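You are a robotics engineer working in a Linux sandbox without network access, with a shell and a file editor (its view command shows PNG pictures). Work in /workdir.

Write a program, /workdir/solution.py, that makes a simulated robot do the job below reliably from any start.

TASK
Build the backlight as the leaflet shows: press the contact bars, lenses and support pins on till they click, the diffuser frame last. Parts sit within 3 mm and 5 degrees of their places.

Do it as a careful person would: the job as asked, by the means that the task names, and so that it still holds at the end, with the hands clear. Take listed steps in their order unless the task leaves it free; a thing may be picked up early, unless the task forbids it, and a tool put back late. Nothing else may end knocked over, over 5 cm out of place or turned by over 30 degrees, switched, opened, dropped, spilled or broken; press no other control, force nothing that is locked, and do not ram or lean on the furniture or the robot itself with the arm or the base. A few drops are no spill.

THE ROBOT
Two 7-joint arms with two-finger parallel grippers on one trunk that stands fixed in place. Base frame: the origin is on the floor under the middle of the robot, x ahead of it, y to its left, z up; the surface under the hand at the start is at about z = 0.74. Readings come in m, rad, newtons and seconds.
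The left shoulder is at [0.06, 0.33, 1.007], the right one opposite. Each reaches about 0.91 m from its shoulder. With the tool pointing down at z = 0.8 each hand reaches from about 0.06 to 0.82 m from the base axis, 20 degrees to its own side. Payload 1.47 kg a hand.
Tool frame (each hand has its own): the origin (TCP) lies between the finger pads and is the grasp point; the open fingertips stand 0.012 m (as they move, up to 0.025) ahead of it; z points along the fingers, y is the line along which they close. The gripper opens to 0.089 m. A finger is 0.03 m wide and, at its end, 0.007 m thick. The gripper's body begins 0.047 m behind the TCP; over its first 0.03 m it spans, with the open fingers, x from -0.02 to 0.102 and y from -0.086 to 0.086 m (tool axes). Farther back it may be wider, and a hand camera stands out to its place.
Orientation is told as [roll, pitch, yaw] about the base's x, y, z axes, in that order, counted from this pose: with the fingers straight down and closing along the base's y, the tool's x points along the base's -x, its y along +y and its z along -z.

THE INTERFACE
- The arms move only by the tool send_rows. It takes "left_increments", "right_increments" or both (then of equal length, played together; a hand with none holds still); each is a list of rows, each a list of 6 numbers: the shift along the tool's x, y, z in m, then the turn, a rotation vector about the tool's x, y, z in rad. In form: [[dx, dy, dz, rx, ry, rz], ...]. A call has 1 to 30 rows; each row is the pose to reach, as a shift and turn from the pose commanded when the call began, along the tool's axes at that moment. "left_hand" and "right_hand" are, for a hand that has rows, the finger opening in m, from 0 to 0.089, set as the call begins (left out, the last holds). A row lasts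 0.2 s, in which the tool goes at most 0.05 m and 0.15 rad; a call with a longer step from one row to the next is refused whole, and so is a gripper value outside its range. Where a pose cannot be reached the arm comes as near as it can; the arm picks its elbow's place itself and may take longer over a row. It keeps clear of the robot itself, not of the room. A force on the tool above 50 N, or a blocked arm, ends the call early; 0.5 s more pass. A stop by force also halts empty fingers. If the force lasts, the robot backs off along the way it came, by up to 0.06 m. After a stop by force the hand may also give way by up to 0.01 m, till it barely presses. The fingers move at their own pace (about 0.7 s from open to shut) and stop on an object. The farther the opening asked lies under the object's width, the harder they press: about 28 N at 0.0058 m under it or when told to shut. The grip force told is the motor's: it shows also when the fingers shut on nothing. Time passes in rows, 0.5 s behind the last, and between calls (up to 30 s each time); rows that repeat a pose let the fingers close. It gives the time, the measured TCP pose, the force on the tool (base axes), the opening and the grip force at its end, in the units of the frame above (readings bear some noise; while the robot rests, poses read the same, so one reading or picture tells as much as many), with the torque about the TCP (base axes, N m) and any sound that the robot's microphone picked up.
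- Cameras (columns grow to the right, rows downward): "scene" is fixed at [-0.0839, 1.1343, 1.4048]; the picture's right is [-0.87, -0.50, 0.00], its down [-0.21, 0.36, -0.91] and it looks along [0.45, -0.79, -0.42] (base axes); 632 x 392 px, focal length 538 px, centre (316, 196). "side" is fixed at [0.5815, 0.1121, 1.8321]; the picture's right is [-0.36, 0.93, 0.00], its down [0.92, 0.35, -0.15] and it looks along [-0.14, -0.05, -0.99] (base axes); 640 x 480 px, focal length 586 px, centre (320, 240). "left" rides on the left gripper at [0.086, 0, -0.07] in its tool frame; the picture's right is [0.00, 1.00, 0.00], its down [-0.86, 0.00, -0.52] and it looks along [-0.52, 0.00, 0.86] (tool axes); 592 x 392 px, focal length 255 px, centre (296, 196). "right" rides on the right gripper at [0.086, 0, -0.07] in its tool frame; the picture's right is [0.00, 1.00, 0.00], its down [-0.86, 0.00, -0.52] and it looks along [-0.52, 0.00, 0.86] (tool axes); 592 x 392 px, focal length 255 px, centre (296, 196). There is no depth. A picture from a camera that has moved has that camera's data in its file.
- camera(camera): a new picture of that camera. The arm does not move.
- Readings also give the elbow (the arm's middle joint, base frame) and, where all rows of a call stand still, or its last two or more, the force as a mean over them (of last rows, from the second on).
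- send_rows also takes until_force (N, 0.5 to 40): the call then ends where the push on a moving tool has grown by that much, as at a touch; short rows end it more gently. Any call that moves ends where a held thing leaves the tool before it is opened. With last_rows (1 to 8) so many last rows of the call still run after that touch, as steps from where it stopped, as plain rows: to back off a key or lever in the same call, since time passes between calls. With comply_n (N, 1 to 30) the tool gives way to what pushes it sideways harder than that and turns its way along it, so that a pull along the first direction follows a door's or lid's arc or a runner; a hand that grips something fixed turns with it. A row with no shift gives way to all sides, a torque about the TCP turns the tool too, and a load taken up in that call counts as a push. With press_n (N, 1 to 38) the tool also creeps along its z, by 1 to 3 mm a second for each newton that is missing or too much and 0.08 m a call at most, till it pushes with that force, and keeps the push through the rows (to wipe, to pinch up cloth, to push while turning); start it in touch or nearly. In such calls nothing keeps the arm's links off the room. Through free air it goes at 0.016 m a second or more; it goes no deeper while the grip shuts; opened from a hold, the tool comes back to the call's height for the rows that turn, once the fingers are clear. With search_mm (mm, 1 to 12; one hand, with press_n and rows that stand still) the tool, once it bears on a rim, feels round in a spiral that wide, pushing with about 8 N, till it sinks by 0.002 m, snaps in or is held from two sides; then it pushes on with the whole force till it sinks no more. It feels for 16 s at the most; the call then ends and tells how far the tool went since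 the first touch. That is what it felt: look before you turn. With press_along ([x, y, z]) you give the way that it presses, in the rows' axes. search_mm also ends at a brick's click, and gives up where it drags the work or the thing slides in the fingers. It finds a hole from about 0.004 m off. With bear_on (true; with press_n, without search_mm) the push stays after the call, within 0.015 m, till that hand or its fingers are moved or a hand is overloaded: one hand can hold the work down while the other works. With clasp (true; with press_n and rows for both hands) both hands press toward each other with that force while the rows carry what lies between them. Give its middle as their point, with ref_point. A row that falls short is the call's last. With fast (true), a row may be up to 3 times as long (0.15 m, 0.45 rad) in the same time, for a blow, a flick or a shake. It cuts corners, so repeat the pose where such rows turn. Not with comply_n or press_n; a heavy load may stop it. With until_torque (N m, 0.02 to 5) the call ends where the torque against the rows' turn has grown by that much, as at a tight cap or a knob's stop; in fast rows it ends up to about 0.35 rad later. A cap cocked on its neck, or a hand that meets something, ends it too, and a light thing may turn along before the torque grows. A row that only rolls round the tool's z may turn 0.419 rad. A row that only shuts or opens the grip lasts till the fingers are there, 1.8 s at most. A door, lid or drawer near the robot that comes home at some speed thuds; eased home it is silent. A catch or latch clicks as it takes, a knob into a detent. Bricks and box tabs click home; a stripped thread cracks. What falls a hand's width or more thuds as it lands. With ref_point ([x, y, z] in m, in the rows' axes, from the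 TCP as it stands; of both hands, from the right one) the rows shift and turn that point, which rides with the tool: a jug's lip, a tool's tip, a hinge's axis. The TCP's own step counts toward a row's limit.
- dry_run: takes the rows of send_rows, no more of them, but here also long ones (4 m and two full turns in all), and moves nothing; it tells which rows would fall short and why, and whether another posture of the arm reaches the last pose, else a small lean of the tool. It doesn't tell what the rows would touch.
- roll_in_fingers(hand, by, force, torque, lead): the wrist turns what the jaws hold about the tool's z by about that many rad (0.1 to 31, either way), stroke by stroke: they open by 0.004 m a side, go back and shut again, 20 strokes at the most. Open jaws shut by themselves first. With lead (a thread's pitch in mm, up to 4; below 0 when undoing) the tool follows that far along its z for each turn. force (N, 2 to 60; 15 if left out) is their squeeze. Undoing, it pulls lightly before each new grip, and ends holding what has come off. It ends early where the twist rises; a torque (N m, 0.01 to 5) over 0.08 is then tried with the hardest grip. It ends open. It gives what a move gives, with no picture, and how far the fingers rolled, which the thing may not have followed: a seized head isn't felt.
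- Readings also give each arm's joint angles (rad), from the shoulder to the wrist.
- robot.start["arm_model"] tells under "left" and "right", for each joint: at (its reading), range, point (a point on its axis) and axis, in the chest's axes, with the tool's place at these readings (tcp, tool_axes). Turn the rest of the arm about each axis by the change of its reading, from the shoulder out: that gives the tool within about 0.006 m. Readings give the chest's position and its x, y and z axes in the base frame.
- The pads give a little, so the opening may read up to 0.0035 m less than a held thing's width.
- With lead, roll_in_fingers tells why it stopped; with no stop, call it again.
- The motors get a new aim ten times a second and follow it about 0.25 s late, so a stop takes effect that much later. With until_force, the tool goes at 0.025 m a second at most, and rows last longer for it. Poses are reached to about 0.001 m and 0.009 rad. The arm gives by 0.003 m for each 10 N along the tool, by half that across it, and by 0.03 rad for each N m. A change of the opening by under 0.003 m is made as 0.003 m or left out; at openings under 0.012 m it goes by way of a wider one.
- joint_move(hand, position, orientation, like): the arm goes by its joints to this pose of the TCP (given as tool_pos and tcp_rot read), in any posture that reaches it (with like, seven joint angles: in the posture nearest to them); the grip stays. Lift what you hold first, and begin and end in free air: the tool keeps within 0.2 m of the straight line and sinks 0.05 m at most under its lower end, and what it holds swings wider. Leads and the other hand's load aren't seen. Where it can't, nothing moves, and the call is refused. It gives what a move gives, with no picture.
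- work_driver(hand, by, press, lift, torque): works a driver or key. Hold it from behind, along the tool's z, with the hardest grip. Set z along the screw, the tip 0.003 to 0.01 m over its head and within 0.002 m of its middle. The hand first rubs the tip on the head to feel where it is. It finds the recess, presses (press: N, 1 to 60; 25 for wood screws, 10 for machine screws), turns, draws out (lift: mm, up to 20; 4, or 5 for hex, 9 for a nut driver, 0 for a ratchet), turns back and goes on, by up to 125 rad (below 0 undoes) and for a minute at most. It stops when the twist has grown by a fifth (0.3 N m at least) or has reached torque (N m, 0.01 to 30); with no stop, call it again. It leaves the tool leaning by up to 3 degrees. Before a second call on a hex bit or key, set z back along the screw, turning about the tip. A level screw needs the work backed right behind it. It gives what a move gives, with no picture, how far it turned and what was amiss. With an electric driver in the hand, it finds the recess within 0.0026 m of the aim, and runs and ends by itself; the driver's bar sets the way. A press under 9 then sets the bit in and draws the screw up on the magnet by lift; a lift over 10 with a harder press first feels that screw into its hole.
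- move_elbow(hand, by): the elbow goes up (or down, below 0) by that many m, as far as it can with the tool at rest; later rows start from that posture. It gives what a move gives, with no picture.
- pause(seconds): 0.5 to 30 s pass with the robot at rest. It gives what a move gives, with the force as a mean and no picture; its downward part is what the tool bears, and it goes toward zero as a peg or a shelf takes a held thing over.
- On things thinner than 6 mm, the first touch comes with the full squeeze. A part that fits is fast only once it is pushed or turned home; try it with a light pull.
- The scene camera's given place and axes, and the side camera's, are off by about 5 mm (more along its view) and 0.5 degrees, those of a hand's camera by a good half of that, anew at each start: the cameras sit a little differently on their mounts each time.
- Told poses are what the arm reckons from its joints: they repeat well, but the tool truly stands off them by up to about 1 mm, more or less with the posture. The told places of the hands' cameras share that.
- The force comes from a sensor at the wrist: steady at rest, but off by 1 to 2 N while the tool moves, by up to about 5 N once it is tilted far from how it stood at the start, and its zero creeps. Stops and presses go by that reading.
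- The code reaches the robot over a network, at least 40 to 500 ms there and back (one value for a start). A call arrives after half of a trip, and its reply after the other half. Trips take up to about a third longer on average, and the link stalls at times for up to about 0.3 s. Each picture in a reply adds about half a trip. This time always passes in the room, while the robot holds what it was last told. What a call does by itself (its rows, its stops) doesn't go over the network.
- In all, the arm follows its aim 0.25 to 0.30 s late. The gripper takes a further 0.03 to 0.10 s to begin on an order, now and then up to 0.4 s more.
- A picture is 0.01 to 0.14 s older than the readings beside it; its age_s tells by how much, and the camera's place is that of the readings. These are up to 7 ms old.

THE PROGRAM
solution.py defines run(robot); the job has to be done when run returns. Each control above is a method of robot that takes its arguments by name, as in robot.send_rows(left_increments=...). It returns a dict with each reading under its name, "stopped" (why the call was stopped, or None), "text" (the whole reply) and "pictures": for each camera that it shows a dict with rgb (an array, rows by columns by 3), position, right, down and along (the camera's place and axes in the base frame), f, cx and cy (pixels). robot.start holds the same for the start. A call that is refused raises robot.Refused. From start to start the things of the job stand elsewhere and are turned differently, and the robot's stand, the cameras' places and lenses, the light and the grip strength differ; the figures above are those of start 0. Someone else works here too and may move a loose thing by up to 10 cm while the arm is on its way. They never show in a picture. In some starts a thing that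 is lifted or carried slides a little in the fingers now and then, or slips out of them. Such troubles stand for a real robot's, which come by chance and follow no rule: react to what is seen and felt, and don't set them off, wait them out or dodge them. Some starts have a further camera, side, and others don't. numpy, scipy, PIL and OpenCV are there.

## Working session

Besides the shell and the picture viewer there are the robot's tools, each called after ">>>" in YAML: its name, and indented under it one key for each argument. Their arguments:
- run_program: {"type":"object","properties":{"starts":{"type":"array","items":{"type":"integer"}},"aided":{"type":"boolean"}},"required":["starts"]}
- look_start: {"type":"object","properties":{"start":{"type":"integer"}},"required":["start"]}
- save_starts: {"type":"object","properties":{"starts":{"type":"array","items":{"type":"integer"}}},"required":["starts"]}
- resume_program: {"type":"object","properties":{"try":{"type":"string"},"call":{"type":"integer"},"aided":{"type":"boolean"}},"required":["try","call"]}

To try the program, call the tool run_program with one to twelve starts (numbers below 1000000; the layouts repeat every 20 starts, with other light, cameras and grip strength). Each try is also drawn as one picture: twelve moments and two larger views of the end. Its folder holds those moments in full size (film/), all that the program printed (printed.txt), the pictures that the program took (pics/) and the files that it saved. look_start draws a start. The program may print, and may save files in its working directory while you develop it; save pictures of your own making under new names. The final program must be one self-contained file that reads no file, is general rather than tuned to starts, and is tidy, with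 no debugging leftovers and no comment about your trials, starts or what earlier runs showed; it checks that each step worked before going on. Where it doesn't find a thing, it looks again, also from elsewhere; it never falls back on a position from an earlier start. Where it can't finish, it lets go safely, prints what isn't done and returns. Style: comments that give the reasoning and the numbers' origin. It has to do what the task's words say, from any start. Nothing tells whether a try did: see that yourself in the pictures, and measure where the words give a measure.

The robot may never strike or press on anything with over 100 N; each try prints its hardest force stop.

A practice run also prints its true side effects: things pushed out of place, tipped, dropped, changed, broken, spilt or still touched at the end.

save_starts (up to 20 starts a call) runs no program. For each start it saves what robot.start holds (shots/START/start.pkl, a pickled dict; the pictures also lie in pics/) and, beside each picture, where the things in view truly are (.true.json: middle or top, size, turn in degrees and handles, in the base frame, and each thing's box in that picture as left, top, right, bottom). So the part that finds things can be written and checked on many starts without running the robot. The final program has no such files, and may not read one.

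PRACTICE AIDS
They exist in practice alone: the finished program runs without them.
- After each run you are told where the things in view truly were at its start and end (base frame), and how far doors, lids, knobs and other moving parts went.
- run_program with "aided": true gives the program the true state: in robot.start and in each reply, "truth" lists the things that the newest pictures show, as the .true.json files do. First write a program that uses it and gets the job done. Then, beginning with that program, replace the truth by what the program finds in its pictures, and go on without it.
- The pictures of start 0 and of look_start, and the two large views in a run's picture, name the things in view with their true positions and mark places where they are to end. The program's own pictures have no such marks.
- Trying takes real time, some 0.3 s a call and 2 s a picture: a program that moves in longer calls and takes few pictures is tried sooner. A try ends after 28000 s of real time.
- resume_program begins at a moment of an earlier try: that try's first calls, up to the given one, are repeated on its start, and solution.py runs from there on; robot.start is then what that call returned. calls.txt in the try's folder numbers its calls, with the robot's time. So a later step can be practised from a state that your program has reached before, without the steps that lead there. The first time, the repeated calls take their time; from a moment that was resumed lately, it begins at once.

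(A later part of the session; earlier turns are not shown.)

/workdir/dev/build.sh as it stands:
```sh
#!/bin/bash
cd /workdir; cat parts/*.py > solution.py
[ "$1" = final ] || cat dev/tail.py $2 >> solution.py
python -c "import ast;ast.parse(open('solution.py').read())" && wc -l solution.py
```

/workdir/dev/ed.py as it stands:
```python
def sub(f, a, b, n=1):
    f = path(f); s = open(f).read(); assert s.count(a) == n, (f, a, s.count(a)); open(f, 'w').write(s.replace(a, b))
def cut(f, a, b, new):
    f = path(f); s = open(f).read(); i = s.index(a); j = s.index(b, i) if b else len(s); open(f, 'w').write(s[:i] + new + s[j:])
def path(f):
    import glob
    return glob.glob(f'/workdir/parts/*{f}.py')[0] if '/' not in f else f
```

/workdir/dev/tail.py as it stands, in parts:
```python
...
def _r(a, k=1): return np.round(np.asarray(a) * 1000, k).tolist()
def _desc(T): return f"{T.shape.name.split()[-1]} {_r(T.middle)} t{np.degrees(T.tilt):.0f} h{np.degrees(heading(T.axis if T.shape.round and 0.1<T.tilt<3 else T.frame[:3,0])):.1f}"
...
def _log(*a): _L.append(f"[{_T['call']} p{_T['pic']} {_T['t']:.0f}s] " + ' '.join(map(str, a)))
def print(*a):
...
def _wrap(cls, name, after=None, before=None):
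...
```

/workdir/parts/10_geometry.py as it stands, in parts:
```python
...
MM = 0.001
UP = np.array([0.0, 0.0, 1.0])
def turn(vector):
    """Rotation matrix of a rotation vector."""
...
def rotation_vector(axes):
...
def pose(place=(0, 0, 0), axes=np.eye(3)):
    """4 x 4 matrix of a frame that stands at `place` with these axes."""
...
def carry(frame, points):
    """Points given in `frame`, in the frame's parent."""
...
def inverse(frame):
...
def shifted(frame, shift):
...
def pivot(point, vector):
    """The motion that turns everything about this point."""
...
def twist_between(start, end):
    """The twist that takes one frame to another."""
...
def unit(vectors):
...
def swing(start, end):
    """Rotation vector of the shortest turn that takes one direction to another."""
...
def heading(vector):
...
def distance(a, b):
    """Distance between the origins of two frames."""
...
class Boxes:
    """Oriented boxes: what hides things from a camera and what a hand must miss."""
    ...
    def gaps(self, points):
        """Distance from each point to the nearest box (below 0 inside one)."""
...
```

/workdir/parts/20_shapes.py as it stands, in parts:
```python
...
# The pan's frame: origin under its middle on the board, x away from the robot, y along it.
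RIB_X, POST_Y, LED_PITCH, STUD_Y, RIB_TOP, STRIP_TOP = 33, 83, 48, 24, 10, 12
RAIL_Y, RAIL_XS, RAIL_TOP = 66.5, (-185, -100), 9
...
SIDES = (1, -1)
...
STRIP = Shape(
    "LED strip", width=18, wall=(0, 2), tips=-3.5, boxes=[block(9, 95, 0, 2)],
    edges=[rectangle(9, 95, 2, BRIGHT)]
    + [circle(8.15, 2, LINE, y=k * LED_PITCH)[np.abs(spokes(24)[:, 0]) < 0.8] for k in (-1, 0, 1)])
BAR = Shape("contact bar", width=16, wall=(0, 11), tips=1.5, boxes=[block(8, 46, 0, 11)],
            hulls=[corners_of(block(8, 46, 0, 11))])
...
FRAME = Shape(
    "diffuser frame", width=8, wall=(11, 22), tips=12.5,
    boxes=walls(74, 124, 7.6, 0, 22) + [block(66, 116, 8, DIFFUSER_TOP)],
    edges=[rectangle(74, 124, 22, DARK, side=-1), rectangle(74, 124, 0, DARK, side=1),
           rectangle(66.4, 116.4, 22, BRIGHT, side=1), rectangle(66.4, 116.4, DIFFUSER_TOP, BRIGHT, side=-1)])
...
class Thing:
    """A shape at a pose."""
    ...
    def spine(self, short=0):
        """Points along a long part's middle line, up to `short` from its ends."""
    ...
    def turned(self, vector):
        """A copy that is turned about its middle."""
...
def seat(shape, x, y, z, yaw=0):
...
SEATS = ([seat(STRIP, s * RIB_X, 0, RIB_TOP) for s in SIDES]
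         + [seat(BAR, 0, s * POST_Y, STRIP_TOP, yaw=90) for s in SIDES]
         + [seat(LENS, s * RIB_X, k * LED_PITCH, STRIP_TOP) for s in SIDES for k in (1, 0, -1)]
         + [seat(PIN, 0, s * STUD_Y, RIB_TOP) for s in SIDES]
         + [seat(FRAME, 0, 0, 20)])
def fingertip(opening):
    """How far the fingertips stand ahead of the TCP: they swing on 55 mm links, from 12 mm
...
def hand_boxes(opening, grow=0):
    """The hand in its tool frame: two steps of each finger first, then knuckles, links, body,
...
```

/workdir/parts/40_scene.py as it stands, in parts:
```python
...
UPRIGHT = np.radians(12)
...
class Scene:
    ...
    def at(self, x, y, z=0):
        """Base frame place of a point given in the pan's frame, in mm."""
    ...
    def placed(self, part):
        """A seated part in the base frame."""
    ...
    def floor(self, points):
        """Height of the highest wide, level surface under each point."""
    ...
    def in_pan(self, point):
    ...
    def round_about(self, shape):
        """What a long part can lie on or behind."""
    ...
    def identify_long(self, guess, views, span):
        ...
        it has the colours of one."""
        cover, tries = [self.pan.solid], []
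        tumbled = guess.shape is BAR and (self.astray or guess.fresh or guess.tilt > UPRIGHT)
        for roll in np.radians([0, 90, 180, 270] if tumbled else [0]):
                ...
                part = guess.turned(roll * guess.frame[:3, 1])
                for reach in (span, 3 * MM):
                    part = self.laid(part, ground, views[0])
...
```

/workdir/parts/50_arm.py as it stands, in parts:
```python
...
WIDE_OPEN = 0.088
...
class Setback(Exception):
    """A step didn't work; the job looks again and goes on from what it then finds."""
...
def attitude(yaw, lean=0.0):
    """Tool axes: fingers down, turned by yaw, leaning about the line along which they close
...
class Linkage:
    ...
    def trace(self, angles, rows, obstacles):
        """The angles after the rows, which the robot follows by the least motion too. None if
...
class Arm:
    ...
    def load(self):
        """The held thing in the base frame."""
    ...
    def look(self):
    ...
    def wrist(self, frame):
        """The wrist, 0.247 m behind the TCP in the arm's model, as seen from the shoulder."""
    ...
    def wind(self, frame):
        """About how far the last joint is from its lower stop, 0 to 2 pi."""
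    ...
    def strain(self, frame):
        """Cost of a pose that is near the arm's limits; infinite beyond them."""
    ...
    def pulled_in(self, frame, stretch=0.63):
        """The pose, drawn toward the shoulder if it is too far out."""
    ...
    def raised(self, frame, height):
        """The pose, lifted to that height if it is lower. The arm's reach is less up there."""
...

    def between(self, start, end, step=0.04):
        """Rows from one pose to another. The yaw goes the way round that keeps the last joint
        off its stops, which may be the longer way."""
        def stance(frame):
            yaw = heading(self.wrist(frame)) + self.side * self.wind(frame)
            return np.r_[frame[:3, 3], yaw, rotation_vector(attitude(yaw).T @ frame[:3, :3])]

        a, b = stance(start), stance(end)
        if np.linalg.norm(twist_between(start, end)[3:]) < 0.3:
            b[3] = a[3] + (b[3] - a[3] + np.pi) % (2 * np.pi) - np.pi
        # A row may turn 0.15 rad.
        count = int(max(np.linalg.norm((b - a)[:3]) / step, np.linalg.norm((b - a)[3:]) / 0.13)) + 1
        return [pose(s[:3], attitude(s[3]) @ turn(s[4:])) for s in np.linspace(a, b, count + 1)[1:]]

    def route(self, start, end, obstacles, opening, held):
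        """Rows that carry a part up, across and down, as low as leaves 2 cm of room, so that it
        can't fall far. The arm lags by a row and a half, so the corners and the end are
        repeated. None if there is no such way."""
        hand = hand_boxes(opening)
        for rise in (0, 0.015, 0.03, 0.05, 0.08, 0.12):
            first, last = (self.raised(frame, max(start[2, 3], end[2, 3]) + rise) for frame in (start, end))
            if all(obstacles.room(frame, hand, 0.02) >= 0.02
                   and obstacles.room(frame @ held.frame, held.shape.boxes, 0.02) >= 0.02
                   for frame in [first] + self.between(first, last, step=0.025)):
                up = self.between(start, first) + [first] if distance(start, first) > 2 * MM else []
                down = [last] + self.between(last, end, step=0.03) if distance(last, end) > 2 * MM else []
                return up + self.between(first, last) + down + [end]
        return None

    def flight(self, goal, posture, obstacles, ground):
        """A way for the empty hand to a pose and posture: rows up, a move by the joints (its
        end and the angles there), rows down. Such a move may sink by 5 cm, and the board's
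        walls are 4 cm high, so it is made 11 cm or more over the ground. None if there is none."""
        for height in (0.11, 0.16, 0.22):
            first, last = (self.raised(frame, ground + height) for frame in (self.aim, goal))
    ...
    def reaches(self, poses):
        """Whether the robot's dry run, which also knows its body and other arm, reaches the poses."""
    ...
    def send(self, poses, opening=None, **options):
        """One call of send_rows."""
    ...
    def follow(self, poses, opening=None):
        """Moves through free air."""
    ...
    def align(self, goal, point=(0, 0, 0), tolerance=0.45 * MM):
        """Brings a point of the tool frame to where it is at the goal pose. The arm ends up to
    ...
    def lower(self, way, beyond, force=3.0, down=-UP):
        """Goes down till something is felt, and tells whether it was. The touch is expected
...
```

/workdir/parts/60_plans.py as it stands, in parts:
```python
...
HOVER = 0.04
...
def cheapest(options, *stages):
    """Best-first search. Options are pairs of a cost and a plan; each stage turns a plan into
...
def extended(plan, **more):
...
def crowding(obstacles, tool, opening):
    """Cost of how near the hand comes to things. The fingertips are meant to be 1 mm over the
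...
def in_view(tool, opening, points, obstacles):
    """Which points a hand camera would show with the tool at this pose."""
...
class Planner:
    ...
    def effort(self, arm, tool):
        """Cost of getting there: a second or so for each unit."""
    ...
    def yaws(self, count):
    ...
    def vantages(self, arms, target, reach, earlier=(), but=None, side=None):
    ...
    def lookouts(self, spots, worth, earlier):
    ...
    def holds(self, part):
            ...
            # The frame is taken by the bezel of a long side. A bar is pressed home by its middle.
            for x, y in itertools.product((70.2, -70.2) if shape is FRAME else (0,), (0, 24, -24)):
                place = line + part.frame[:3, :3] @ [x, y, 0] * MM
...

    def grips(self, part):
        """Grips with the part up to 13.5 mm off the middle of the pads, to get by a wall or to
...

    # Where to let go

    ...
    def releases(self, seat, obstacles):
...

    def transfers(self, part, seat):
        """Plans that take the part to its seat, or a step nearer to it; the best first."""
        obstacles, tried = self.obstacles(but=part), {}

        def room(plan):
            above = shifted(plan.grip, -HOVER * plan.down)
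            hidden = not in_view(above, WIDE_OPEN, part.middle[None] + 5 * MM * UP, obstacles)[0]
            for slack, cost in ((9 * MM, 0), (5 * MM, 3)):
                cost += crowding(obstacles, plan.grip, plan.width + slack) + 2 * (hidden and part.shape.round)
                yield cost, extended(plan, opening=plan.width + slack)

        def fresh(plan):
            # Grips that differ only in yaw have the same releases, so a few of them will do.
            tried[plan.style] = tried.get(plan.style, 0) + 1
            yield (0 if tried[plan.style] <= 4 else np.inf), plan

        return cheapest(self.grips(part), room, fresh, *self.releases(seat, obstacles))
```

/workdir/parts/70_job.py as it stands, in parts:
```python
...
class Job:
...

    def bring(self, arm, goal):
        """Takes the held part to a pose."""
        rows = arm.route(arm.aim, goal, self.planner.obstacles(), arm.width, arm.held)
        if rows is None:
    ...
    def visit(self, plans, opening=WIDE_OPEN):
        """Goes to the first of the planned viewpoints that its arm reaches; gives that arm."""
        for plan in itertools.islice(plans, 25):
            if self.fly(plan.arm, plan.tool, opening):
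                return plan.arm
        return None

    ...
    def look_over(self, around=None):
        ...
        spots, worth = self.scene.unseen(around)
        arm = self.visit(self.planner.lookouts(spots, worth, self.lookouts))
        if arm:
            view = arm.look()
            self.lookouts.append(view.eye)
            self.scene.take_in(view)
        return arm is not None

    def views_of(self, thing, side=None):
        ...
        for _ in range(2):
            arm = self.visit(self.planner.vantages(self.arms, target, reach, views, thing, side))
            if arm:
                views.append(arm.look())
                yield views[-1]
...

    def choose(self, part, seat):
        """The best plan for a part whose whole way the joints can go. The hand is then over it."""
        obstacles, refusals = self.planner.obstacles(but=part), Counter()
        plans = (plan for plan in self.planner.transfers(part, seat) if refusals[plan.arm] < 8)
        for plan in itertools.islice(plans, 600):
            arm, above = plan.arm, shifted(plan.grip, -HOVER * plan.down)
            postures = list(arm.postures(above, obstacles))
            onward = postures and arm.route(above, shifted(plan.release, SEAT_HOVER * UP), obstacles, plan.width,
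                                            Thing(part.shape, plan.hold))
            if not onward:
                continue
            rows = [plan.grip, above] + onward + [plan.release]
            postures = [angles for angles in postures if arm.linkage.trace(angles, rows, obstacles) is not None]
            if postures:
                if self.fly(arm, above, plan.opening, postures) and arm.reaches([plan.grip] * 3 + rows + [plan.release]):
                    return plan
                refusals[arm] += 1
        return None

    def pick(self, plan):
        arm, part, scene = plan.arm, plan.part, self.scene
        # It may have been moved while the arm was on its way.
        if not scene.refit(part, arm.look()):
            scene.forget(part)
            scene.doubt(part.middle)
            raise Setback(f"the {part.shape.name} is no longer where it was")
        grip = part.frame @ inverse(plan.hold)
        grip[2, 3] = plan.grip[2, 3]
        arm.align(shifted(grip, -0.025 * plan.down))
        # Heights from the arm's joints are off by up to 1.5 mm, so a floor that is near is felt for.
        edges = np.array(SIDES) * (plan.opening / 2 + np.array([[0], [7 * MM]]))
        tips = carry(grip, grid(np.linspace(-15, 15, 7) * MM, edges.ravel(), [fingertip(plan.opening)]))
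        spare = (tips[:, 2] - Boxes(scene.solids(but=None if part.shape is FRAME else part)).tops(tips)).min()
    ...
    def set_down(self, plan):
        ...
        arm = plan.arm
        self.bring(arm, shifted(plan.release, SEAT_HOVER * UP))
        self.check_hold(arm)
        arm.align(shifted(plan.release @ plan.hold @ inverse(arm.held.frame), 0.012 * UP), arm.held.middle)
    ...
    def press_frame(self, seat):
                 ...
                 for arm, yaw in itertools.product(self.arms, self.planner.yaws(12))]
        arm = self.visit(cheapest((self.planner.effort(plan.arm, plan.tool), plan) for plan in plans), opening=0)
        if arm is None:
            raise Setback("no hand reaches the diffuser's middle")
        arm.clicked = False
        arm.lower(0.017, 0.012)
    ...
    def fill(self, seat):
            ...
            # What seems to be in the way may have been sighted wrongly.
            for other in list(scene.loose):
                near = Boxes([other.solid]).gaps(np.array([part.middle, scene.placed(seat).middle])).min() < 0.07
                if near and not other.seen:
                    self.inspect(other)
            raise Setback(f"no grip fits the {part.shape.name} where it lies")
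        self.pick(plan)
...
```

```bash
cd /workdir; cp -r parts /tmp/parts_021; cat > /tmp/e1.py <<'E'
exec(open('/workdir/dev/ed.py').read())
cut('plans', '    def grips(self, part):', '    # Where to let go', '''    def grips(self, way):
        """Grips for a hold. The part may be up to 13.5 mm off the middle of the pads, to get by a
        wall or to tip it over the fingers' edge, and the hand may lean, which reaches farther."""
        shape, middle, tip = way.part.shape, way.line.mean(0), fingertip(way.width)
        offsets = (0, 4, -4, 7.5, -7.5, 11, -11, 13.5, -13.5) if shape.round else (0,)
        for side, offset, lean in itertools.product(SIDES, offsets, (0, 6, -6, 12, -12, 20, -20)):
            axes = attitude(way.across + side * np.pi / 2, np.radians(lean))
            # The lower corner of the fingertips comes to the height `low`.
            depth = tip + (middle[2] - way.low - axes[2, 0] * offset * MM - abs(axes[2, 0]) * 15 * MM) / axes[2, 2]
            tool = pose(middle - axes @ [offset * MM, 0, depth], axes)
            # The pads end 1.7 mm before the fingertips; their sides' last 2.5 mm don't count.
            x, _, z = carry(inverse(tool), way.line).T / MM
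            inside = np.minimum(12.5 - np.abs(x), tip / MM - 1.7 - z)
            bearing = (1.2 + inside.min() if len(inside) == 2 else
                       np.mean(inside > 0) * np.linalg.norm(way.line[-1] - way.line[0]) / MM)
            if bearing >= 1.2 or (shape is STRIP and not lean):
                cost = abs(lean) / 5 + 0.12 * abs(offset) + 3 * max(0, 2.5 - bearing)
                yield cost, extended(way, grip=tool, lean=np.radians(lean), style=(way.cost, offset, lean))

    def nips(self, way):
        """The fingers are 30 mm wide, and the gap between the pan's wall and a strip 25 mm. Leaning,
        they get one corner into such a gap, and can just lift a part out with it."""
        top = way.line[:, 2].min() if len(way.line) == 2 else way.line[:, 2].max()
        for side, lean, aside, deep in itertools.product(SIDES, (12, 20, 26, 32, 45, 55, 62, -12, -20, -26),
                                                         (-3, -1, 1, 3), (1.7, 2.7, 4)):
            axes = attitude(way.across + side * np.pi / 2, np.radians(lean))
            corner = np.r_[way.line.mean(0)[:2], top - deep * MM] + aside * MM * np.cross(axes[:, 1], UP)
            tool = pose(corner - axes @ [-np.sign(lean) * 15 * MM, 0, fingertip(way.width)], axes)
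            x, _, z = carry(inverse(tool), way.line).T / MM
            inside = np.minimum(15 - np.abs(x), fingertip(way.width) / MM - z)
            bearing = inside.min() if len(inside) == 2 else inside.max()
            if bearing > 0.9:
                yield (abs(lean) / 20 + 6 * max(0, 3 - bearing),
                       extended(way, grip=tool, lean=np.radians(lean), firm=False, style=(way.cost, aside, deep, lean)))

''')
cut('plans', '    def transfers(self, part, seat):', None, '''    def transfers(self, part, seat):
        """Plans that take the part to its seat, or a step nearer to it; the best first. A long part
        that rests tilted is planned for as if it lay level, and the grips are tilted with it."""
        obstacles, tried = self.obstacles(but=part), Counter()
        tilt = pivot(part.middle, np.zeros(3) if part.shape.round else swing(UP, part.upper))

        def options():
            for way in self.holds(Thing(part.shape, inverse(tilt) @ part.frame)):
                yield way.cost, self.grips(extended(way, part=part))
                if part.shape.round:
                    yield way.cost + 25, self.nips(extended(way, part=part))

        def hands(plan):
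            tool = tilt @ plan.grip
            # The fingers come straight down, or as nearly so as keeps the part between them.
            down = unit(tool[2, 1] * tool[:3, 1] - UP)
            # They must be able to shut on it, too.
            if obstacles.room(tool, hand_boxes(plan.width)[:4], 0) > -0.5 * MM:
                for arm in self.arms:
                    cost = arm.strain(tool) + arm.strain(shifted(tool, -HOVER * down)) / 10
                    yield (cost + (distance(arm.aim, arm.rest) < 0.01),
                           extended(plan, arm=arm, grip=tool, down=down, hold=inverse(tool) @ part.frame))

        def room(plan):
            above = shifted(plan.grip, -HOVER * plan.down)
            for slack, cost in ((9 * MM, 0), (5 * MM, 3)):
                cost += crowding(obstacles, plan.grip, plan.width + slack)
                if cost < np.inf and part.shape.round:
                    cost += 2 * (not in_view(above, WIDE_OPEN, part.middle[None] + 5 * MM * UP, obstacles)[0])
                yield cost, extended(plan, opening=plan.width + slack)

        def fresh(plan):
            # Grips that differ only in yaw have the same releases, so a few of them will do.
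            tried[plan.arm, plan.style] += 1
            yield (0 if tried[plan.arm, plan.style] <= 4 else np.inf), plan

        return cheapest(options(), iter, hands, room, fresh, *self.releases(seat, obstacles))
''')
E
python /tmp/e1.py
(python dev/t35.py 6 "[(LENS,0,0),(LENS,180,0)]" > /tmp/a.txt 2>&1 &  python dev/t35.py 10 "[(PIN,90,0),(PIN,90,90),(PIN,0,0)]" > /tmp/b.txt 2>&1; wait); cat /tmp/a.txt /tmp/b.txt
```

```text
lens 0 0
      -84 -80 -58 -55 -51 -33 -15 -10   0  10  15  33  51  55  58  80  84
   0    e   e   e   e   e   e   e   e   e   e   e   .   e   e   e   e   e
  12    e   e   e   e   e   e   e   .   .   .   e   .   X   X   X   e   e
  24    e   e   e   e   e   e   .   .   .   .   .   e   X   X   X   e   e
  45    e   e   e   e   e   e   e   e   e   e   e   e   e   e   e   e   e
  62    e   e   X   X   X   e   X   X   e   X   X   e   X   X   X   e   e
  80    e   e   e   e   e   .   .   .   .   .   .   .   e   e   e   e   e
 102    .   .   X   X   X   .   X   X   X   X   X   .   X   X   X   .   .
 108    .   .   X   X   X   X   X   X   X   X   X   X   X   X   X   .   .
77.42469310760498
lens 180 0
      -84 -80 -58 -55 -51 -33 -15 -10   0  10  15  33  51  55  58  80  84
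   0    r   r   e   e   e   r   r   r   r   r   r   .   e   e   e   r   r
  12    r   r   e   e   e   r   e   .   .   .   e   .   X   X   X   r   r
  24    r   r   e   e   e   r   .   .   .   .   .   r   X   e   e   r   r
  45    r   r   e   e   e   r   e   e   r   e   e   r   e   e   e   r   r
  62    r   r   e   X   X   r   e   e   r   e   e   r   X   X   e   r   r
  80    r   e   e   e   .   .   .   .   .   .   .   .   .   e   e   r   r
 102    .   .   X   X   X   X   X   X   X   X   X   X   X   X   X   .   .
 108    .   .   X   X   X   X   X   X   X   X   X   X   X   X   X   .   .
87.98632097244263
support pin 90 0
      -84 -80 -58 -55 -51 -33 -15 -10   0  10  15  33  51  55  58  80  84
   0    e   e   e   e   .   .   e   e   e   e   .   .   e   .   e   t   t
  12    e   e   X   X   .   .   e   .   .   .   .   .   X   .   e   t   t
  24    e   e   X   X   .   e   .   .   .   .   .   e   X   .   e   t   t
  45    e   e   X   X   .   .   e   e   e   e   .   .   X   .   e   t   t
  62    e   e   X   X   .   .   X   X   e   X   .   .   X   .   e   t   t
  80    e   e   X   X   .   .   .   .   .   .   .   .   X   .   X   t   t
 102    e   .   X   X   X   X   X   X   X   X   X   X   X   .   X   .   t
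 108    .   .   X   X   X   X   X   X   X   X   X   X   X   .   X   .   t
100.61695647239685
support pin 90 90
      -84 -80 -58 -55 -51 -33 -15 -10   0  10  15  33  51  55  58  80  84
   0    e   e   X   X   X   .   e   e   t   e   e   .   X   X   X   e   e
  12    e   e   X   X   X   .   e   e   t   e   e   .   X   X   X   e   e
  24    e   e   X   X   X   t   e   .   .   .   e   t   X   X   X   e   e
  45    e   e   X   X   X   .   e   e   t   e   e   .   X   X   X   e   e
  62    e   e   X   X   X   .   X   X   t   X   X   .   X   X   X   e   e
  80    e   e   X   X   .   .   .   .   .   .   .   .   .   X   X   e   e
 102    .   .   X   X   X   .   X   X   X   X   X   .   X   X   X   .   .
 108    .   .   X   X   X   X   X   X   X   X   X   X   X   X   X   .   .
103.10270929336548
support pin 0 0
      -84 -80 -58 -55 -51 -33 -15 -10   0  10  15  33  51  55  58  80  84
   0    e   e   e   e   e   .   e   e   e   e   e   .   e   e   e   e   e
  12    e   e   X   X   X   .   e   .   .   .   e   .   X   X   X   e   e
  24    e   e   X   X   X   e   e   .   .   .   e   e   X   X   X   e   e
  45    e   e   X   X   X   .   e   e   e   e   e   .   X   X   X   e   e
  62    e   e   X   X   X   .   X   X   e   X   X   .   X   X   X   e   e
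  80    e   e   X   X   .   .   .   .   .   .   .   .   .   X   X   e   e
 102    e   .   X   X   X   X   X   X   X   X   X   X   X   X   X   .   e
 108    .   .   X   X   X   X   X   X   X   X   X   X   X   X   X   .   .
78.06385850906372
```

```bash
cd /workdir; cat > /tmp/e2.py <<'E'
exec(open('/workdir/dev/ed.py').read())
cut('arm', '    def between(self, start, end, step=0.04):', '    def flight(', '''    def between(self, start, end, step=0.04):
        """Rows from one pose to another. The yaw goes the way round that keeps the last joint
        off its stops, which may be the longer way."""
        def stance(frame):
            yaw = heading(self.wrist(frame)) + self.side * self.wind(frame)
            return np.r_[frame[:3, 3], yaw, rotation_vector(attitude(yaw).T @ frame[:3, :3])]

        a, b = stance(start), stance(end)
        if np.linalg.norm(twist_between(start, end)[3:]) < 0.3:
            b[3] = a[3] + (b[3] - a[3] + np.pi) % (2 * np.pi) - np.pi
        # A row may turn 0.15 rad.
        count = int(max(np.linalg.norm((b - a)[:3]) / step, np.linalg.norm((b - a)[3:]) / 0.13)) + 1
        return [pose(s[:3], attitude(s[3]) @ turn(s[4:])) for s in np.linspace(a, b, count + 1)[1:]]

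    def route(self, start, end, obstacles, opening, held, places=()):
        """Rows that carry a part up, across by way of these places, and down. It stays as low as
        leaves 12 mm of room (the frame, which may sag, 20 mm), so that it can't fall far. The arm
        lags by a row and a half, so corners are repeated. None if there is no such way."""
        hand, room = hand_boxes(opening), 0.02 if held.shape is FRAME else 0.012
        for rise in (0, 0.005, 0.01, 0.015, 0.02, 0.03, 0.05, 0.08, 0.12):
            height = max(start[2, 3], end[2, 3]) + rise
            corners = [start, self.raised(start, height)]
            for place in places:
                aside = (place - carry(end, held.middle)) * [1, 1, 0]
                corners.append(self.pulled_in(self.raised(shifted(end, aside), height), 0.635))
            corners += [self.raised(end, height), end]
            across = [frame for a, b in zip(corners[1:], corners[2:-1]) for frame in self.between(a, b, step=0.02)]
            if all(obstacles.room(frame, hand, room) >= room
                   and obstacles.room(frame @ held.frame, held.shape.boxes, room) >= room for frame in across):
                return [row for a, b in zip(corners, corners[1:]) if np.abs(twist_between(a, b)).max() > 2 * MM
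                        for row in self.between(a, b) + [b]] or [end]
        return None

''')
sub('plans', '''    def transfers(self, part, seat):''', '''    def ways(self, part, seat):
        """Lists of places that a part may pass on the way to its seat, the safest first. What falls
        into the pan is hard to get out, so a stretch over it counts fivefold. A strip crosses with
        one end over the rim, where it would stay within reach."""
        start, end = carry(inverse(self.scene.pan.frame), part.middle)[:2] / MM, seat.frame[:2, 3] / MM

        def risk(way):
            corners = np.array([start, *way, end])
            over = (np.abs(np.linspace(corners[:-1], corners[1:], 30)) < [75, 125]).all(2).mean(0)
            return np.linalg.norm(np.diff(corners, axis=0), axis=1) @ (1 + 4 * over)

        if part.shape is FRAME or abs(start[0]) < 45 > abs(start[1]) - 75:
            ways = [[]]
        elif part.shape is STRIP:
            ways = sorted(([(start[0], side * 70), (end[0], side * 70)] for side in SIDES), key=risk) + [[]]
        else:
            # Beside the pan it keeps 16 mm off the wall. A bar comes in over the strips.
            x, y = 86 + part.shape.corners[:, 1].max() / MM, np.clip(end[1], -LED_PITCH, LED_PITCH)
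            ways = [[(side * x, np.clip(start[1], -145, 145)), (side * x, y)] for side in SIDES]
            ways = sorted(ways + [[]], key=risk)
        return [[self.scene.at(*place) for place in way] for way in ways]

    def haven(self, part, obstacles):
        """Where a part is dragged to if no grip gets at it. In the pan the fingers have most room
        level with an LED, and the way there from the pan's end is round the corner."""
        x, y, _ = carry(inverse(self.scene.pan.frame), part.middle) / MM
        if self.scene.in_pan(part.middle):
            if abs(y) > 93 and abs(x) < 50:
                return self.scene.at(np.sign(x) * 55, y)
            return self.scene.at(np.sign(x) * 55 * (abs(x) > 40), np.clip(round(y / LED_PITCH), -1, 1) * LED_PITCH)
        foot = part.spine() * [1, 1, 0] + part.bottom * UP
        shifts = [0.02 * turn(yaw * UP)[:, 0] for yaw in self.yaws(8)]
        return part.middle + max(shifts, key=lambda shift: (
            np.ptp(self.scene.floor(np.vstack([foot, foot + 1.4 * shift]))) < MM,
            min(obstacles.gaps(foot + shift + 0.02 * UP).min(), obstacles.gaps(foot + shift / 2 + 0.005 * UP).min() * 9)))

    def drags(self, part):
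        """Poses at which the shut fingertips bear on top of a part, with room for them all the way
        to its haven."""
        obstacles = self.obstacles(but=part)
        shift = (self.haven(part, obstacles) - part.middle) * [1, 1, 0]
        corners = carry(part.frame, part.shape.corners)
        top = corners[corners[:, 2] > corners[:, 2].max() - MM].mean(0) + LED_HEIGHT * MM * UP * (part.shape is STRIP)

        def options():
            for arm, yaw, x, y in itertools.product(self.arms, self.yaws(4), (0, 5, -5, 10, -10), (0, 2, -2, 4, -4)):
                tool = pose(top - attitude(yaw) @ [x * MM, y * MM, fingertip(0)], attitude(yaw))
                yield (self.effort(arm, tool) + arm.strain(shifted(tool, shift)) + abs(x) / 5 + abs(y),
                       SimpleNamespace(arm=arm, tool=shifted(tool, HOVER * UP), touch=tool, shift=shift))

        def room(plan):
            yield max(crowding(obstacles, shifted(plan.touch, share * shift), 0) for share in np.linspace(0, 1, 5)), plan

        return cheapest(options(), room)

    def transfers(self, part, seat):''')
sub('shapes', 'RIB_X, POST_Y, LED_PITCH, STUD_Y, RIB_TOP, STRIP_TOP = 33, 83, 48, 24, 10, 12', 'RIB_X, POST_Y, STUD_Y, RIB_TOP, STRIP_TOP, LED_PITCH, LED_HEIGHT = 33, 83, 24, 10, 12, 48, 2.4')
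sub('plans', 'for x, y in itertools.product((70.2, -70.2) if shape is FRAME else (0,), (0, 24, -24)):', '''ends = (52, -52, 80, -80) if shape is STRIP else ()
            for x, y in itertools.product((70.2, -70.2) if shape is FRAME else (0,), (0, 24, -24) + ends):''')
sub('job', '''    def bring(self, arm, goal):
        """Takes the held part to a pose."""
        rows = arm.route(arm.aim, goal, self.planner.obstacles(), arm.width, arm.held)''', '''    def bring(self, arm, goal, places=()):
        """Takes the held part to a pose."""
        rows = arm.route(arm.aim, goal, self.planner.obstacles(), arm.width, arm.held, places)''')
sub('job', '''        """Goes to the first of the planned viewpoints that its arm reaches; gives that arm."""
        for plan in itertools.islice(plans, 25):
            if self.fly(plan.arm, plan.tool, opening):
                return plan.arm
        return None''', '''        """Goes to the pose of the first plan whose arm gets there, and gives that plan."""
        return next((plan for plan in itertools.islice(plans, 25) if self.fly(plan.arm, plan.tool, opening)), None)''')
sub('job', '''        arm = self.visit(self.planner.lookouts(spots, worth, self.lookouts))
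        if arm:
            view = arm.look()''', '''        plan = self.visit(self.planner.lookouts(spots, worth, self.lookouts))
        if plan:
            view = plan.arm.look()''')
sub('job', 'return arm is not None', 'return plan is not None')
sub('job', '''            arm = self.visit(self.planner.vantages(self.arms, target, reach, views, thing, side))
            if arm:
                views.append(arm.look())''', '''            plan = self.visit(self.planner.vantages(self.arms, target, reach, views, thing, side))
            if plan:
                views.append(plan.arm.look())''')
sub('job', '''        arm = self.visit(cheapest((self.planner.effort(plan.arm, plan.tool), plan) for plan in plans), opening=0)
        if arm is None:
            raise Setback("no hand reaches the diffuser's middle")
''', '''        plan = self.visit(cheapest((self.planner.effort(plan.arm, plan.tool), plan) for plan in plans), opening=0)
        if plan is None:
            raise Setback("no hand reaches the diffuser's middle")
        arm = plan.arm
''')
cut('job', '    def choose(self, part, seat):', '    def pick(self, plan):', '''    def choose(self, part, seat):
        """The best plan for a part whose whole way the joints can go. The hand is then over it."""
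        obstacles, refusals = self.planner.obstacles(but=part), Counter()
        plans = (plan for plan in self.planner.transfers(part, seat) if refusals[plan.arm] < 8)
        for plan in itertools.islice(plans, 600):
            arm, above, end = plan.arm, shifted(plan.grip, -HOVER * plan.down), shifted(plan.release, SEAT_HOVER * UP)
            postures = list(arm.postures(above, obstacles))
            ways = self.planner.ways(part, seat) if plan.purpose == "seat" else [[]]
            for way in ways if postures else ():
                onward = arm.route(above, end, obstacles, plan.width, Thing(part.shape, plan.hold), way)
                rows = [plan.grip, above, *(onward or ()), plan.release]
                fitting = [angles for angles in postures if onward and arm.linkage.trace(angles, rows, obstacles) is not None]
                if fitting:
                    if self.fly(arm, above, plan.opening, fitting) and arm.reaches([plan.grip] * 3 + rows + [plan.release]):
                        return extended(plan, way=way)
                    refusals[arm] += 1
        return None

    def drag(self, part):
        """Presses on a part with 4 N and slides it along: the fingers hold it better than the floor does."""
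        plan = self.visit(self.planner.drags(part), opening=0)
        if plan:
            arm = plan.arm
            arm.align(shifted(plan.touch, 0.02 * UP))
            if arm.lower(0.02, 3 * MM, force=2) and abs(arm.tool[2, 3] - plan.touch[2, 3]) < 4 * MM:
                rows = arm.between(arm.aim, shifted(arm.aim, plan.shift), step=5 * MM)
                arm.send(rows + rows[-1:] * 2, press_n=4)
                part.frame = shifted(part.frame, (arm.tool - plan.touch)[:3, 3] * [1, 1, 0])
                arm.aim, part.fresh, part.trouble = arm.tool, True, 0
            arm.rise(HOVER)

''')
sub('job', '''            for other in list(scene.loose):
                near = Boxes([other.solid]).gaps(np.array([part.middle, scene.placed(seat).middle])).min() < 0.07
                if near and not other.seen:
                    self.inspect(other)
''', '''            places = np.array([part.middle, scene.placed(seat).middle])
            unsure = [other for other in scene.loose if not other.seen and Boxes([other.solid]).gaps(places).min() < 0.07]
            for other in unsure:
                self.inspect(other)
            if not unsure and part.shape is not FRAME:
                self.drag(part)
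''')
sub('job', '''        self.bring(arm, shifted(plan.release, SEAT_HOVER * UP))
        arm.clicked = False''', '''        self.bring(arm, shifted(plan.release, SEAT_HOVER * UP), plan.way)
        arm.clicked = False''')
cut('scene', '''        cover, tries = [self.pan.solid], []
        tumbled''', '''                for reach in (span, 3 * MM):''', '''        cover, tries, starts = [self.pan.solid], [], [guess]
        if guess.shape is BAR and (self.astray or guess.fresh or guess.tilt > UPRIGHT):
            starts += [guess.turned(roll * guess.frame[:3, 1]) for roll in np.radians([90, 180, 270])]
        if guess.shape is STRIP and self.astray:
            # White on white, it fits nearly as well one LED further on.
            starts += [Thing(STRIP, guess.frame @ pose((0, side * LED_PITCH * MM, 0))) for side in SIDES]
        for start in starts:
            for ground in (Boxes(self.round_about(guess.shape)).tops, self.floor):
                part = start
''')
E
python /tmp/e2.py; grep -n "def identify_long" -A28 parts/40_scene.py
```

```text
405:    def identify_long(self, guess, views, span):
406-        """The strip, bar or frame within `span` of a guess, as it would rest there, and whether
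407-        it has the colours of one."""
408-        cover, tries, starts = [self.pan.solid], [], [guess]
409-        if guess.shape is BAR and (self.astray or guess.fresh or guess.tilt > UPRIGHT):
410-            starts += [guess.turned(roll * guess.frame[:3, 1]) for roll in np.radians([90, 180, 270])]
411-        if guess.shape is STRIP and self.astray:
412-            # White on white, it fits nearly as well one LED further on.
413-            starts += [Thing(STRIP, guess.frame @ pose((0, side * LED_PITCH * MM, 0))) for side in SIDES]
414-        for start in starts:
415-            for ground in (Boxes(self.round_about(guess.shape)).tops, self.floor):
416-                part = start
417-                for reach in (span, 3 * MM):
418-                    part = self.laid(part, ground, views[0])
419-                    settle(part, views, reach, resting_freedom(part), cover)
420-                part.score = self.likeness(part, views)
421-                verdicts = [coloured_like(part, view, cover) for view in views]
422-                tries.append((part, True if True in verdicts else False if False in verdicts else None))
423-                # Beside a wall it may have been put on top of it by mistake; else one try will do.
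424-                if part.upper[2] > 0.9999:
425-                    break
426-        return max(tries, key=lambda entry: entry[0].score + {True: 0.15, None: 0, False: -0.15}[entry[1]])
427-
428-    def find_long(self, view, shape):
429-        """Notes the strips, bars or frames that the picture shows."""
430-        height = self.pan.frame[2, 3] + (RAIL_TOP * MM if shape is STRIP else 0)
431-        for pattern in PATTERNS[shape][:1 + self.astray]:
432-            parts = [Thing(shape, frame) for frame in guesses(view, shape, height, pattern)]
433-            # The table's front edge, just before the board, would bring many false guesses.
```

```bash
cd /workdir; cat > /tmp/e3.py <<'E'
exec(open('/workdir/dev/ed.py').read())
sub('arm', '''            across = [frame for a, b in zip(corners[1:], corners[2:-1]) for frame in self.between(a, b, step=0.02)]
''', '''            across = [frame for a, b in zip(corners[1:], corners[2:-1]) for frame in [a] + self.between(a, b, 0.02)]
''')
E
python /tmp/e3.py
cat > dev/drop.py <<'E'

# dev: fault injection. The fingers are opened on a carry, so that recovery can be practised.
# _DROPS[shape]: list of entries, each None (random place in the last 0.2 m of the way) or (x, y) in the pan's frame
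_DROPS = {}
_rng = np.random.default_rng(int(_time.time() * 1000) % 100000)
_bring = Job.bring
def _drop_bring(job, arm, goal, places=()):
    key = arm.held.shape
    if _DROPS.get(key) and job.scene.in_pan(carry(goal, arm.held.middle)):
        where = _DROPS[key].pop(0)
        if where is None:
            rows = [arm.aim] + arm.route(arm.aim, goal, job.planner.obstacles(), arm.width, arm.held, places)
            run = np.r_[0, np.cumsum([np.linalg.norm((a - b)[:2, 3]) for a, b in zip(rows, rows[1:])])]
            want = run[-1] - _rng.uniform(0, min(run[-1], 0.3))
            k = int(np.searchsorted(run, want))
            at = pose(rows[k][:3, 3] + (rows[k - 1] - rows[k])[:3, 3] * (run[k] - want) / (run[k] - run[k - 1]), rows[k][:3, :3])
            arm.follow(rows[1:k] + [at])
        else:
            at = shifted(goal, job.scene.at(*where, 42) - carry(goal, arm.held.frame[:3, 3]))
            _bring(job, arm, arm.pulled_in(at, 0.64))
        _log('DROP', _desc(arm.load), 'rel', _r(carry(inverse(job.scene.pan.frame), arm.load.middle), 0))
        arm.send([arm.aim] * 4, arm.width + 0.012); arm.send([arm.aim] * 4, 0)
        raise Setback('dropped on purpose')
    return _bring(job, arm, goal, places)
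Job.bring = _drop_bring
_wrap(Job, 'drag', lambda r, j, p: _log('  dragged to', _desc(p)), lambda j, p: _log('  drag', _desc(p), 'rel', _r(carry(inverse(j.scene.pan.frame), p.middle), 0)))
def _practise(robot, todo):
    """todo: pairs of a seat and its drops"""
    job = Job(robot); job.get_ready(); fails = 0
    for seat, drops in todo:
        _DROPS[seat.shape] = list(drops)
        try:
            for _ in range(7 + 3 * len(drops)):
                try: job.work_on(seat)
                except Setback as s: _log('Setback', s)
                if seat in job.done: break
            else: raise GiveUp('rounds')
        except GiveUp as s:
            print('GiveUp', s); fails += 1
            if not seat.shape.round or fails > 1: break
    job.finish()
E
cat > dev/d2.py <<'E'
def _run(robot):
    L = [(-57, 48), (57, 0), (14, -62), (-57, -62), (5, -105), (-14, 5)]
    P = [(-58, 24), (57, -48), (12, -60)]
    L = [L[k] for k in _rng.permutation(6)]; P = [P[k] for k in _rng.permutation(3)]
    _practise(robot, [(s, []) for s in SEATS[:4]] + [(s, [w]) for s, w in zip(SEATS[4:12], L + P)])
E
dev/build.sh dev "dev/drop.py dev/d2.py"
```

```text
2479 solution.py
```

>>> run_program:
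  starts: [141,146]
  aided: true

```text
start 141: the program ran to its end; ended at 1429 s after 707 calls; force stops 0; side effects: none; picture: runs/022_start141/film.png
truly, at the start (base frame, m): led strip middle [0.306, 0.005, 0.761], turned -90.0 degrees; led strip middle [0.354, 0.005, 0.761], turned -90.0 degrees; led lens middle [0.473, -0.195, 0.754], turned -90.0 degrees; led lens middle [0.473, -0.25, 0.754], turned -90.0 degrees; led lens middle [0.352, -0.152, 0.754], turned 115.0 degrees; led lens middle [0.578, -0.389, 0.744], turned -131.0 degrees; led lens middle [0.528, -0.305, 0.754], turned -90.0 degrees; support pin middle [0.403, -0.21, 0.759], turned -90.0 degrees; contact bar middle [0.356, 0.399, 0.755], turned -81.0 degrees; support pin middle [0.314, -0.274, 0.757], turned 68.0 degrees; contact bar middle [0.329, 0.232, 0.755], turned 98.0 degrees; diffuser frame middle [0.504, 0.341, 0.761], turned -91.0 degrees; backlight pan middle [0.473, 0.005, 0.764], turned -90.0 degrees; backlight work board middle [0.428, 0.025, 0.766], turned -90.0 degrees; backlight leaflet middle [0.726, 0.032, 0.873], turned -87.0 degrees
truly, at the end (base frame, m): led strip middle [0.439, 0.005, 0.762], turned -90.0 degrees; led strip middle [0.505, 0.005, 0.762], turned -90.0 degrees; led lens middle [0.429, -0.264, 0.754], turned -88.0 degrees; led lens middle [0.473, -0.25, 0.754], turned -90.0 degrees; led lens middle [0.419, -0.048, 0.758], turned 115.0 degrees; led lens middle [0.578, -0.389, 0.744], turned -131.0 degrees; led lens middle [0.505, 0.053, 0.766], turned 16.0 degrees; support pin middle [0.403, -0.21, 0.759], turned -90.0 degrees; contact bar middle [0.472, -0.077, 0.767], turned -90.0 degrees; support pin middle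 [0.316, -0.275, 0.757], turned -35.0 degrees; contact bar middle [0.472, 0.089, 0.767], turned 90.0 degrees; diffuser frame middle [0.504, 0.341, 0.761], turned -91.0 degrees
[539 p99 1106s] GiveUp rounds
[704 p129 1421s] GiveUp rounds
[707 p129 1429s] Not fitted: 5 x lens, 2 x support pin, 1 x diffuser frame.

start 146: the program ran to its end; ended at 1329 s after 735 calls; force stops 0; side effects: none; picture: runs/022_start146/film.png
truly, at the start (base frame, m): led strip middle [0.456, -0.145, 0.761], turned -90.0 degrees; led strip middle [0.504, -0.145, 0.761], turned -90.0 degrees; led lens middle [0.623, -0.345, 0.754], turned -90.0 degrees; led lens middle [0.623, -0.4, 0.754], turned -90.0 degrees; led lens middle [0.751, -0.525, 0.744], turned -76.0 degrees; led lens middle [0.65, -0.308, 0.754], turned 144.0 degrees; led lens middle [0.752, -0.461, 0.744], turned -32.0 degrees; led lens middle [0.678, -0.455, 0.754], turned -90.0 degrees; support pin middle [0.553, -0.36, 0.759], turned -90.0 degrees; contact bar middle [0.48, 0.175, 0.755], turned -90.0 degrees; support pin middle [0.709, -0.44, 0.757], turned -161.0 degrees; contact bar middle [0.48, 0.105, 0.755], turned -90.0 degrees; diffuser frame middle [0.633, 0.143, 0.761], turned -90.0 degrees; backlight work board middle [0.578, -0.125, 0.766], turned -90.0 degrees; backlight pan middle [0.623, -0.145, 0.764], turned -90.0 degrees
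truly, at the end (base frame, m): led strip middle [0.589, -0.145, 0.762], turned -90.0 degrees; led strip middle [0.655, -0.146, 0.762], turned -90.0 degrees; led lens middle [0.63, -0.2, 0.758], turned -58.0 degrees; led lens middle [0.655, -0.194, 0.766], turned -90.0 degrees; led lens middle [0.627, -0.25, 0.758], turned -37.0 degrees; led lens middle [0.567, -0.206, 0.758], turned 164.0 degrees; led lens middle [0.655, -0.146, 0.766], turned -18.0 degrees; led lens middle [0.655, -0.098, 0.766], turned -45.0 degrees; support pin middle [0.553, -0.36, 0.759], turned -90.0 degrees; contact bar middle [0.622, -0.228, 0.767], turned -90.0 degrees; support pin middle [0.71, -0.441, 0.757], turned -71.0 degrees; contact bar middle [0.622, -0.062, 0.767], turned -90.0 degrees; diffuser frame middle [0.633, 0.143, 0.761], turned -90.0 degrees
[557 p93 1027s] GiveUp rounds
[732 p123 1322s] GiveUp rounds
[735 p123 1329s] Not fitted: 3 x lens, 2 x support pin, 1 x diffuser frame.
```

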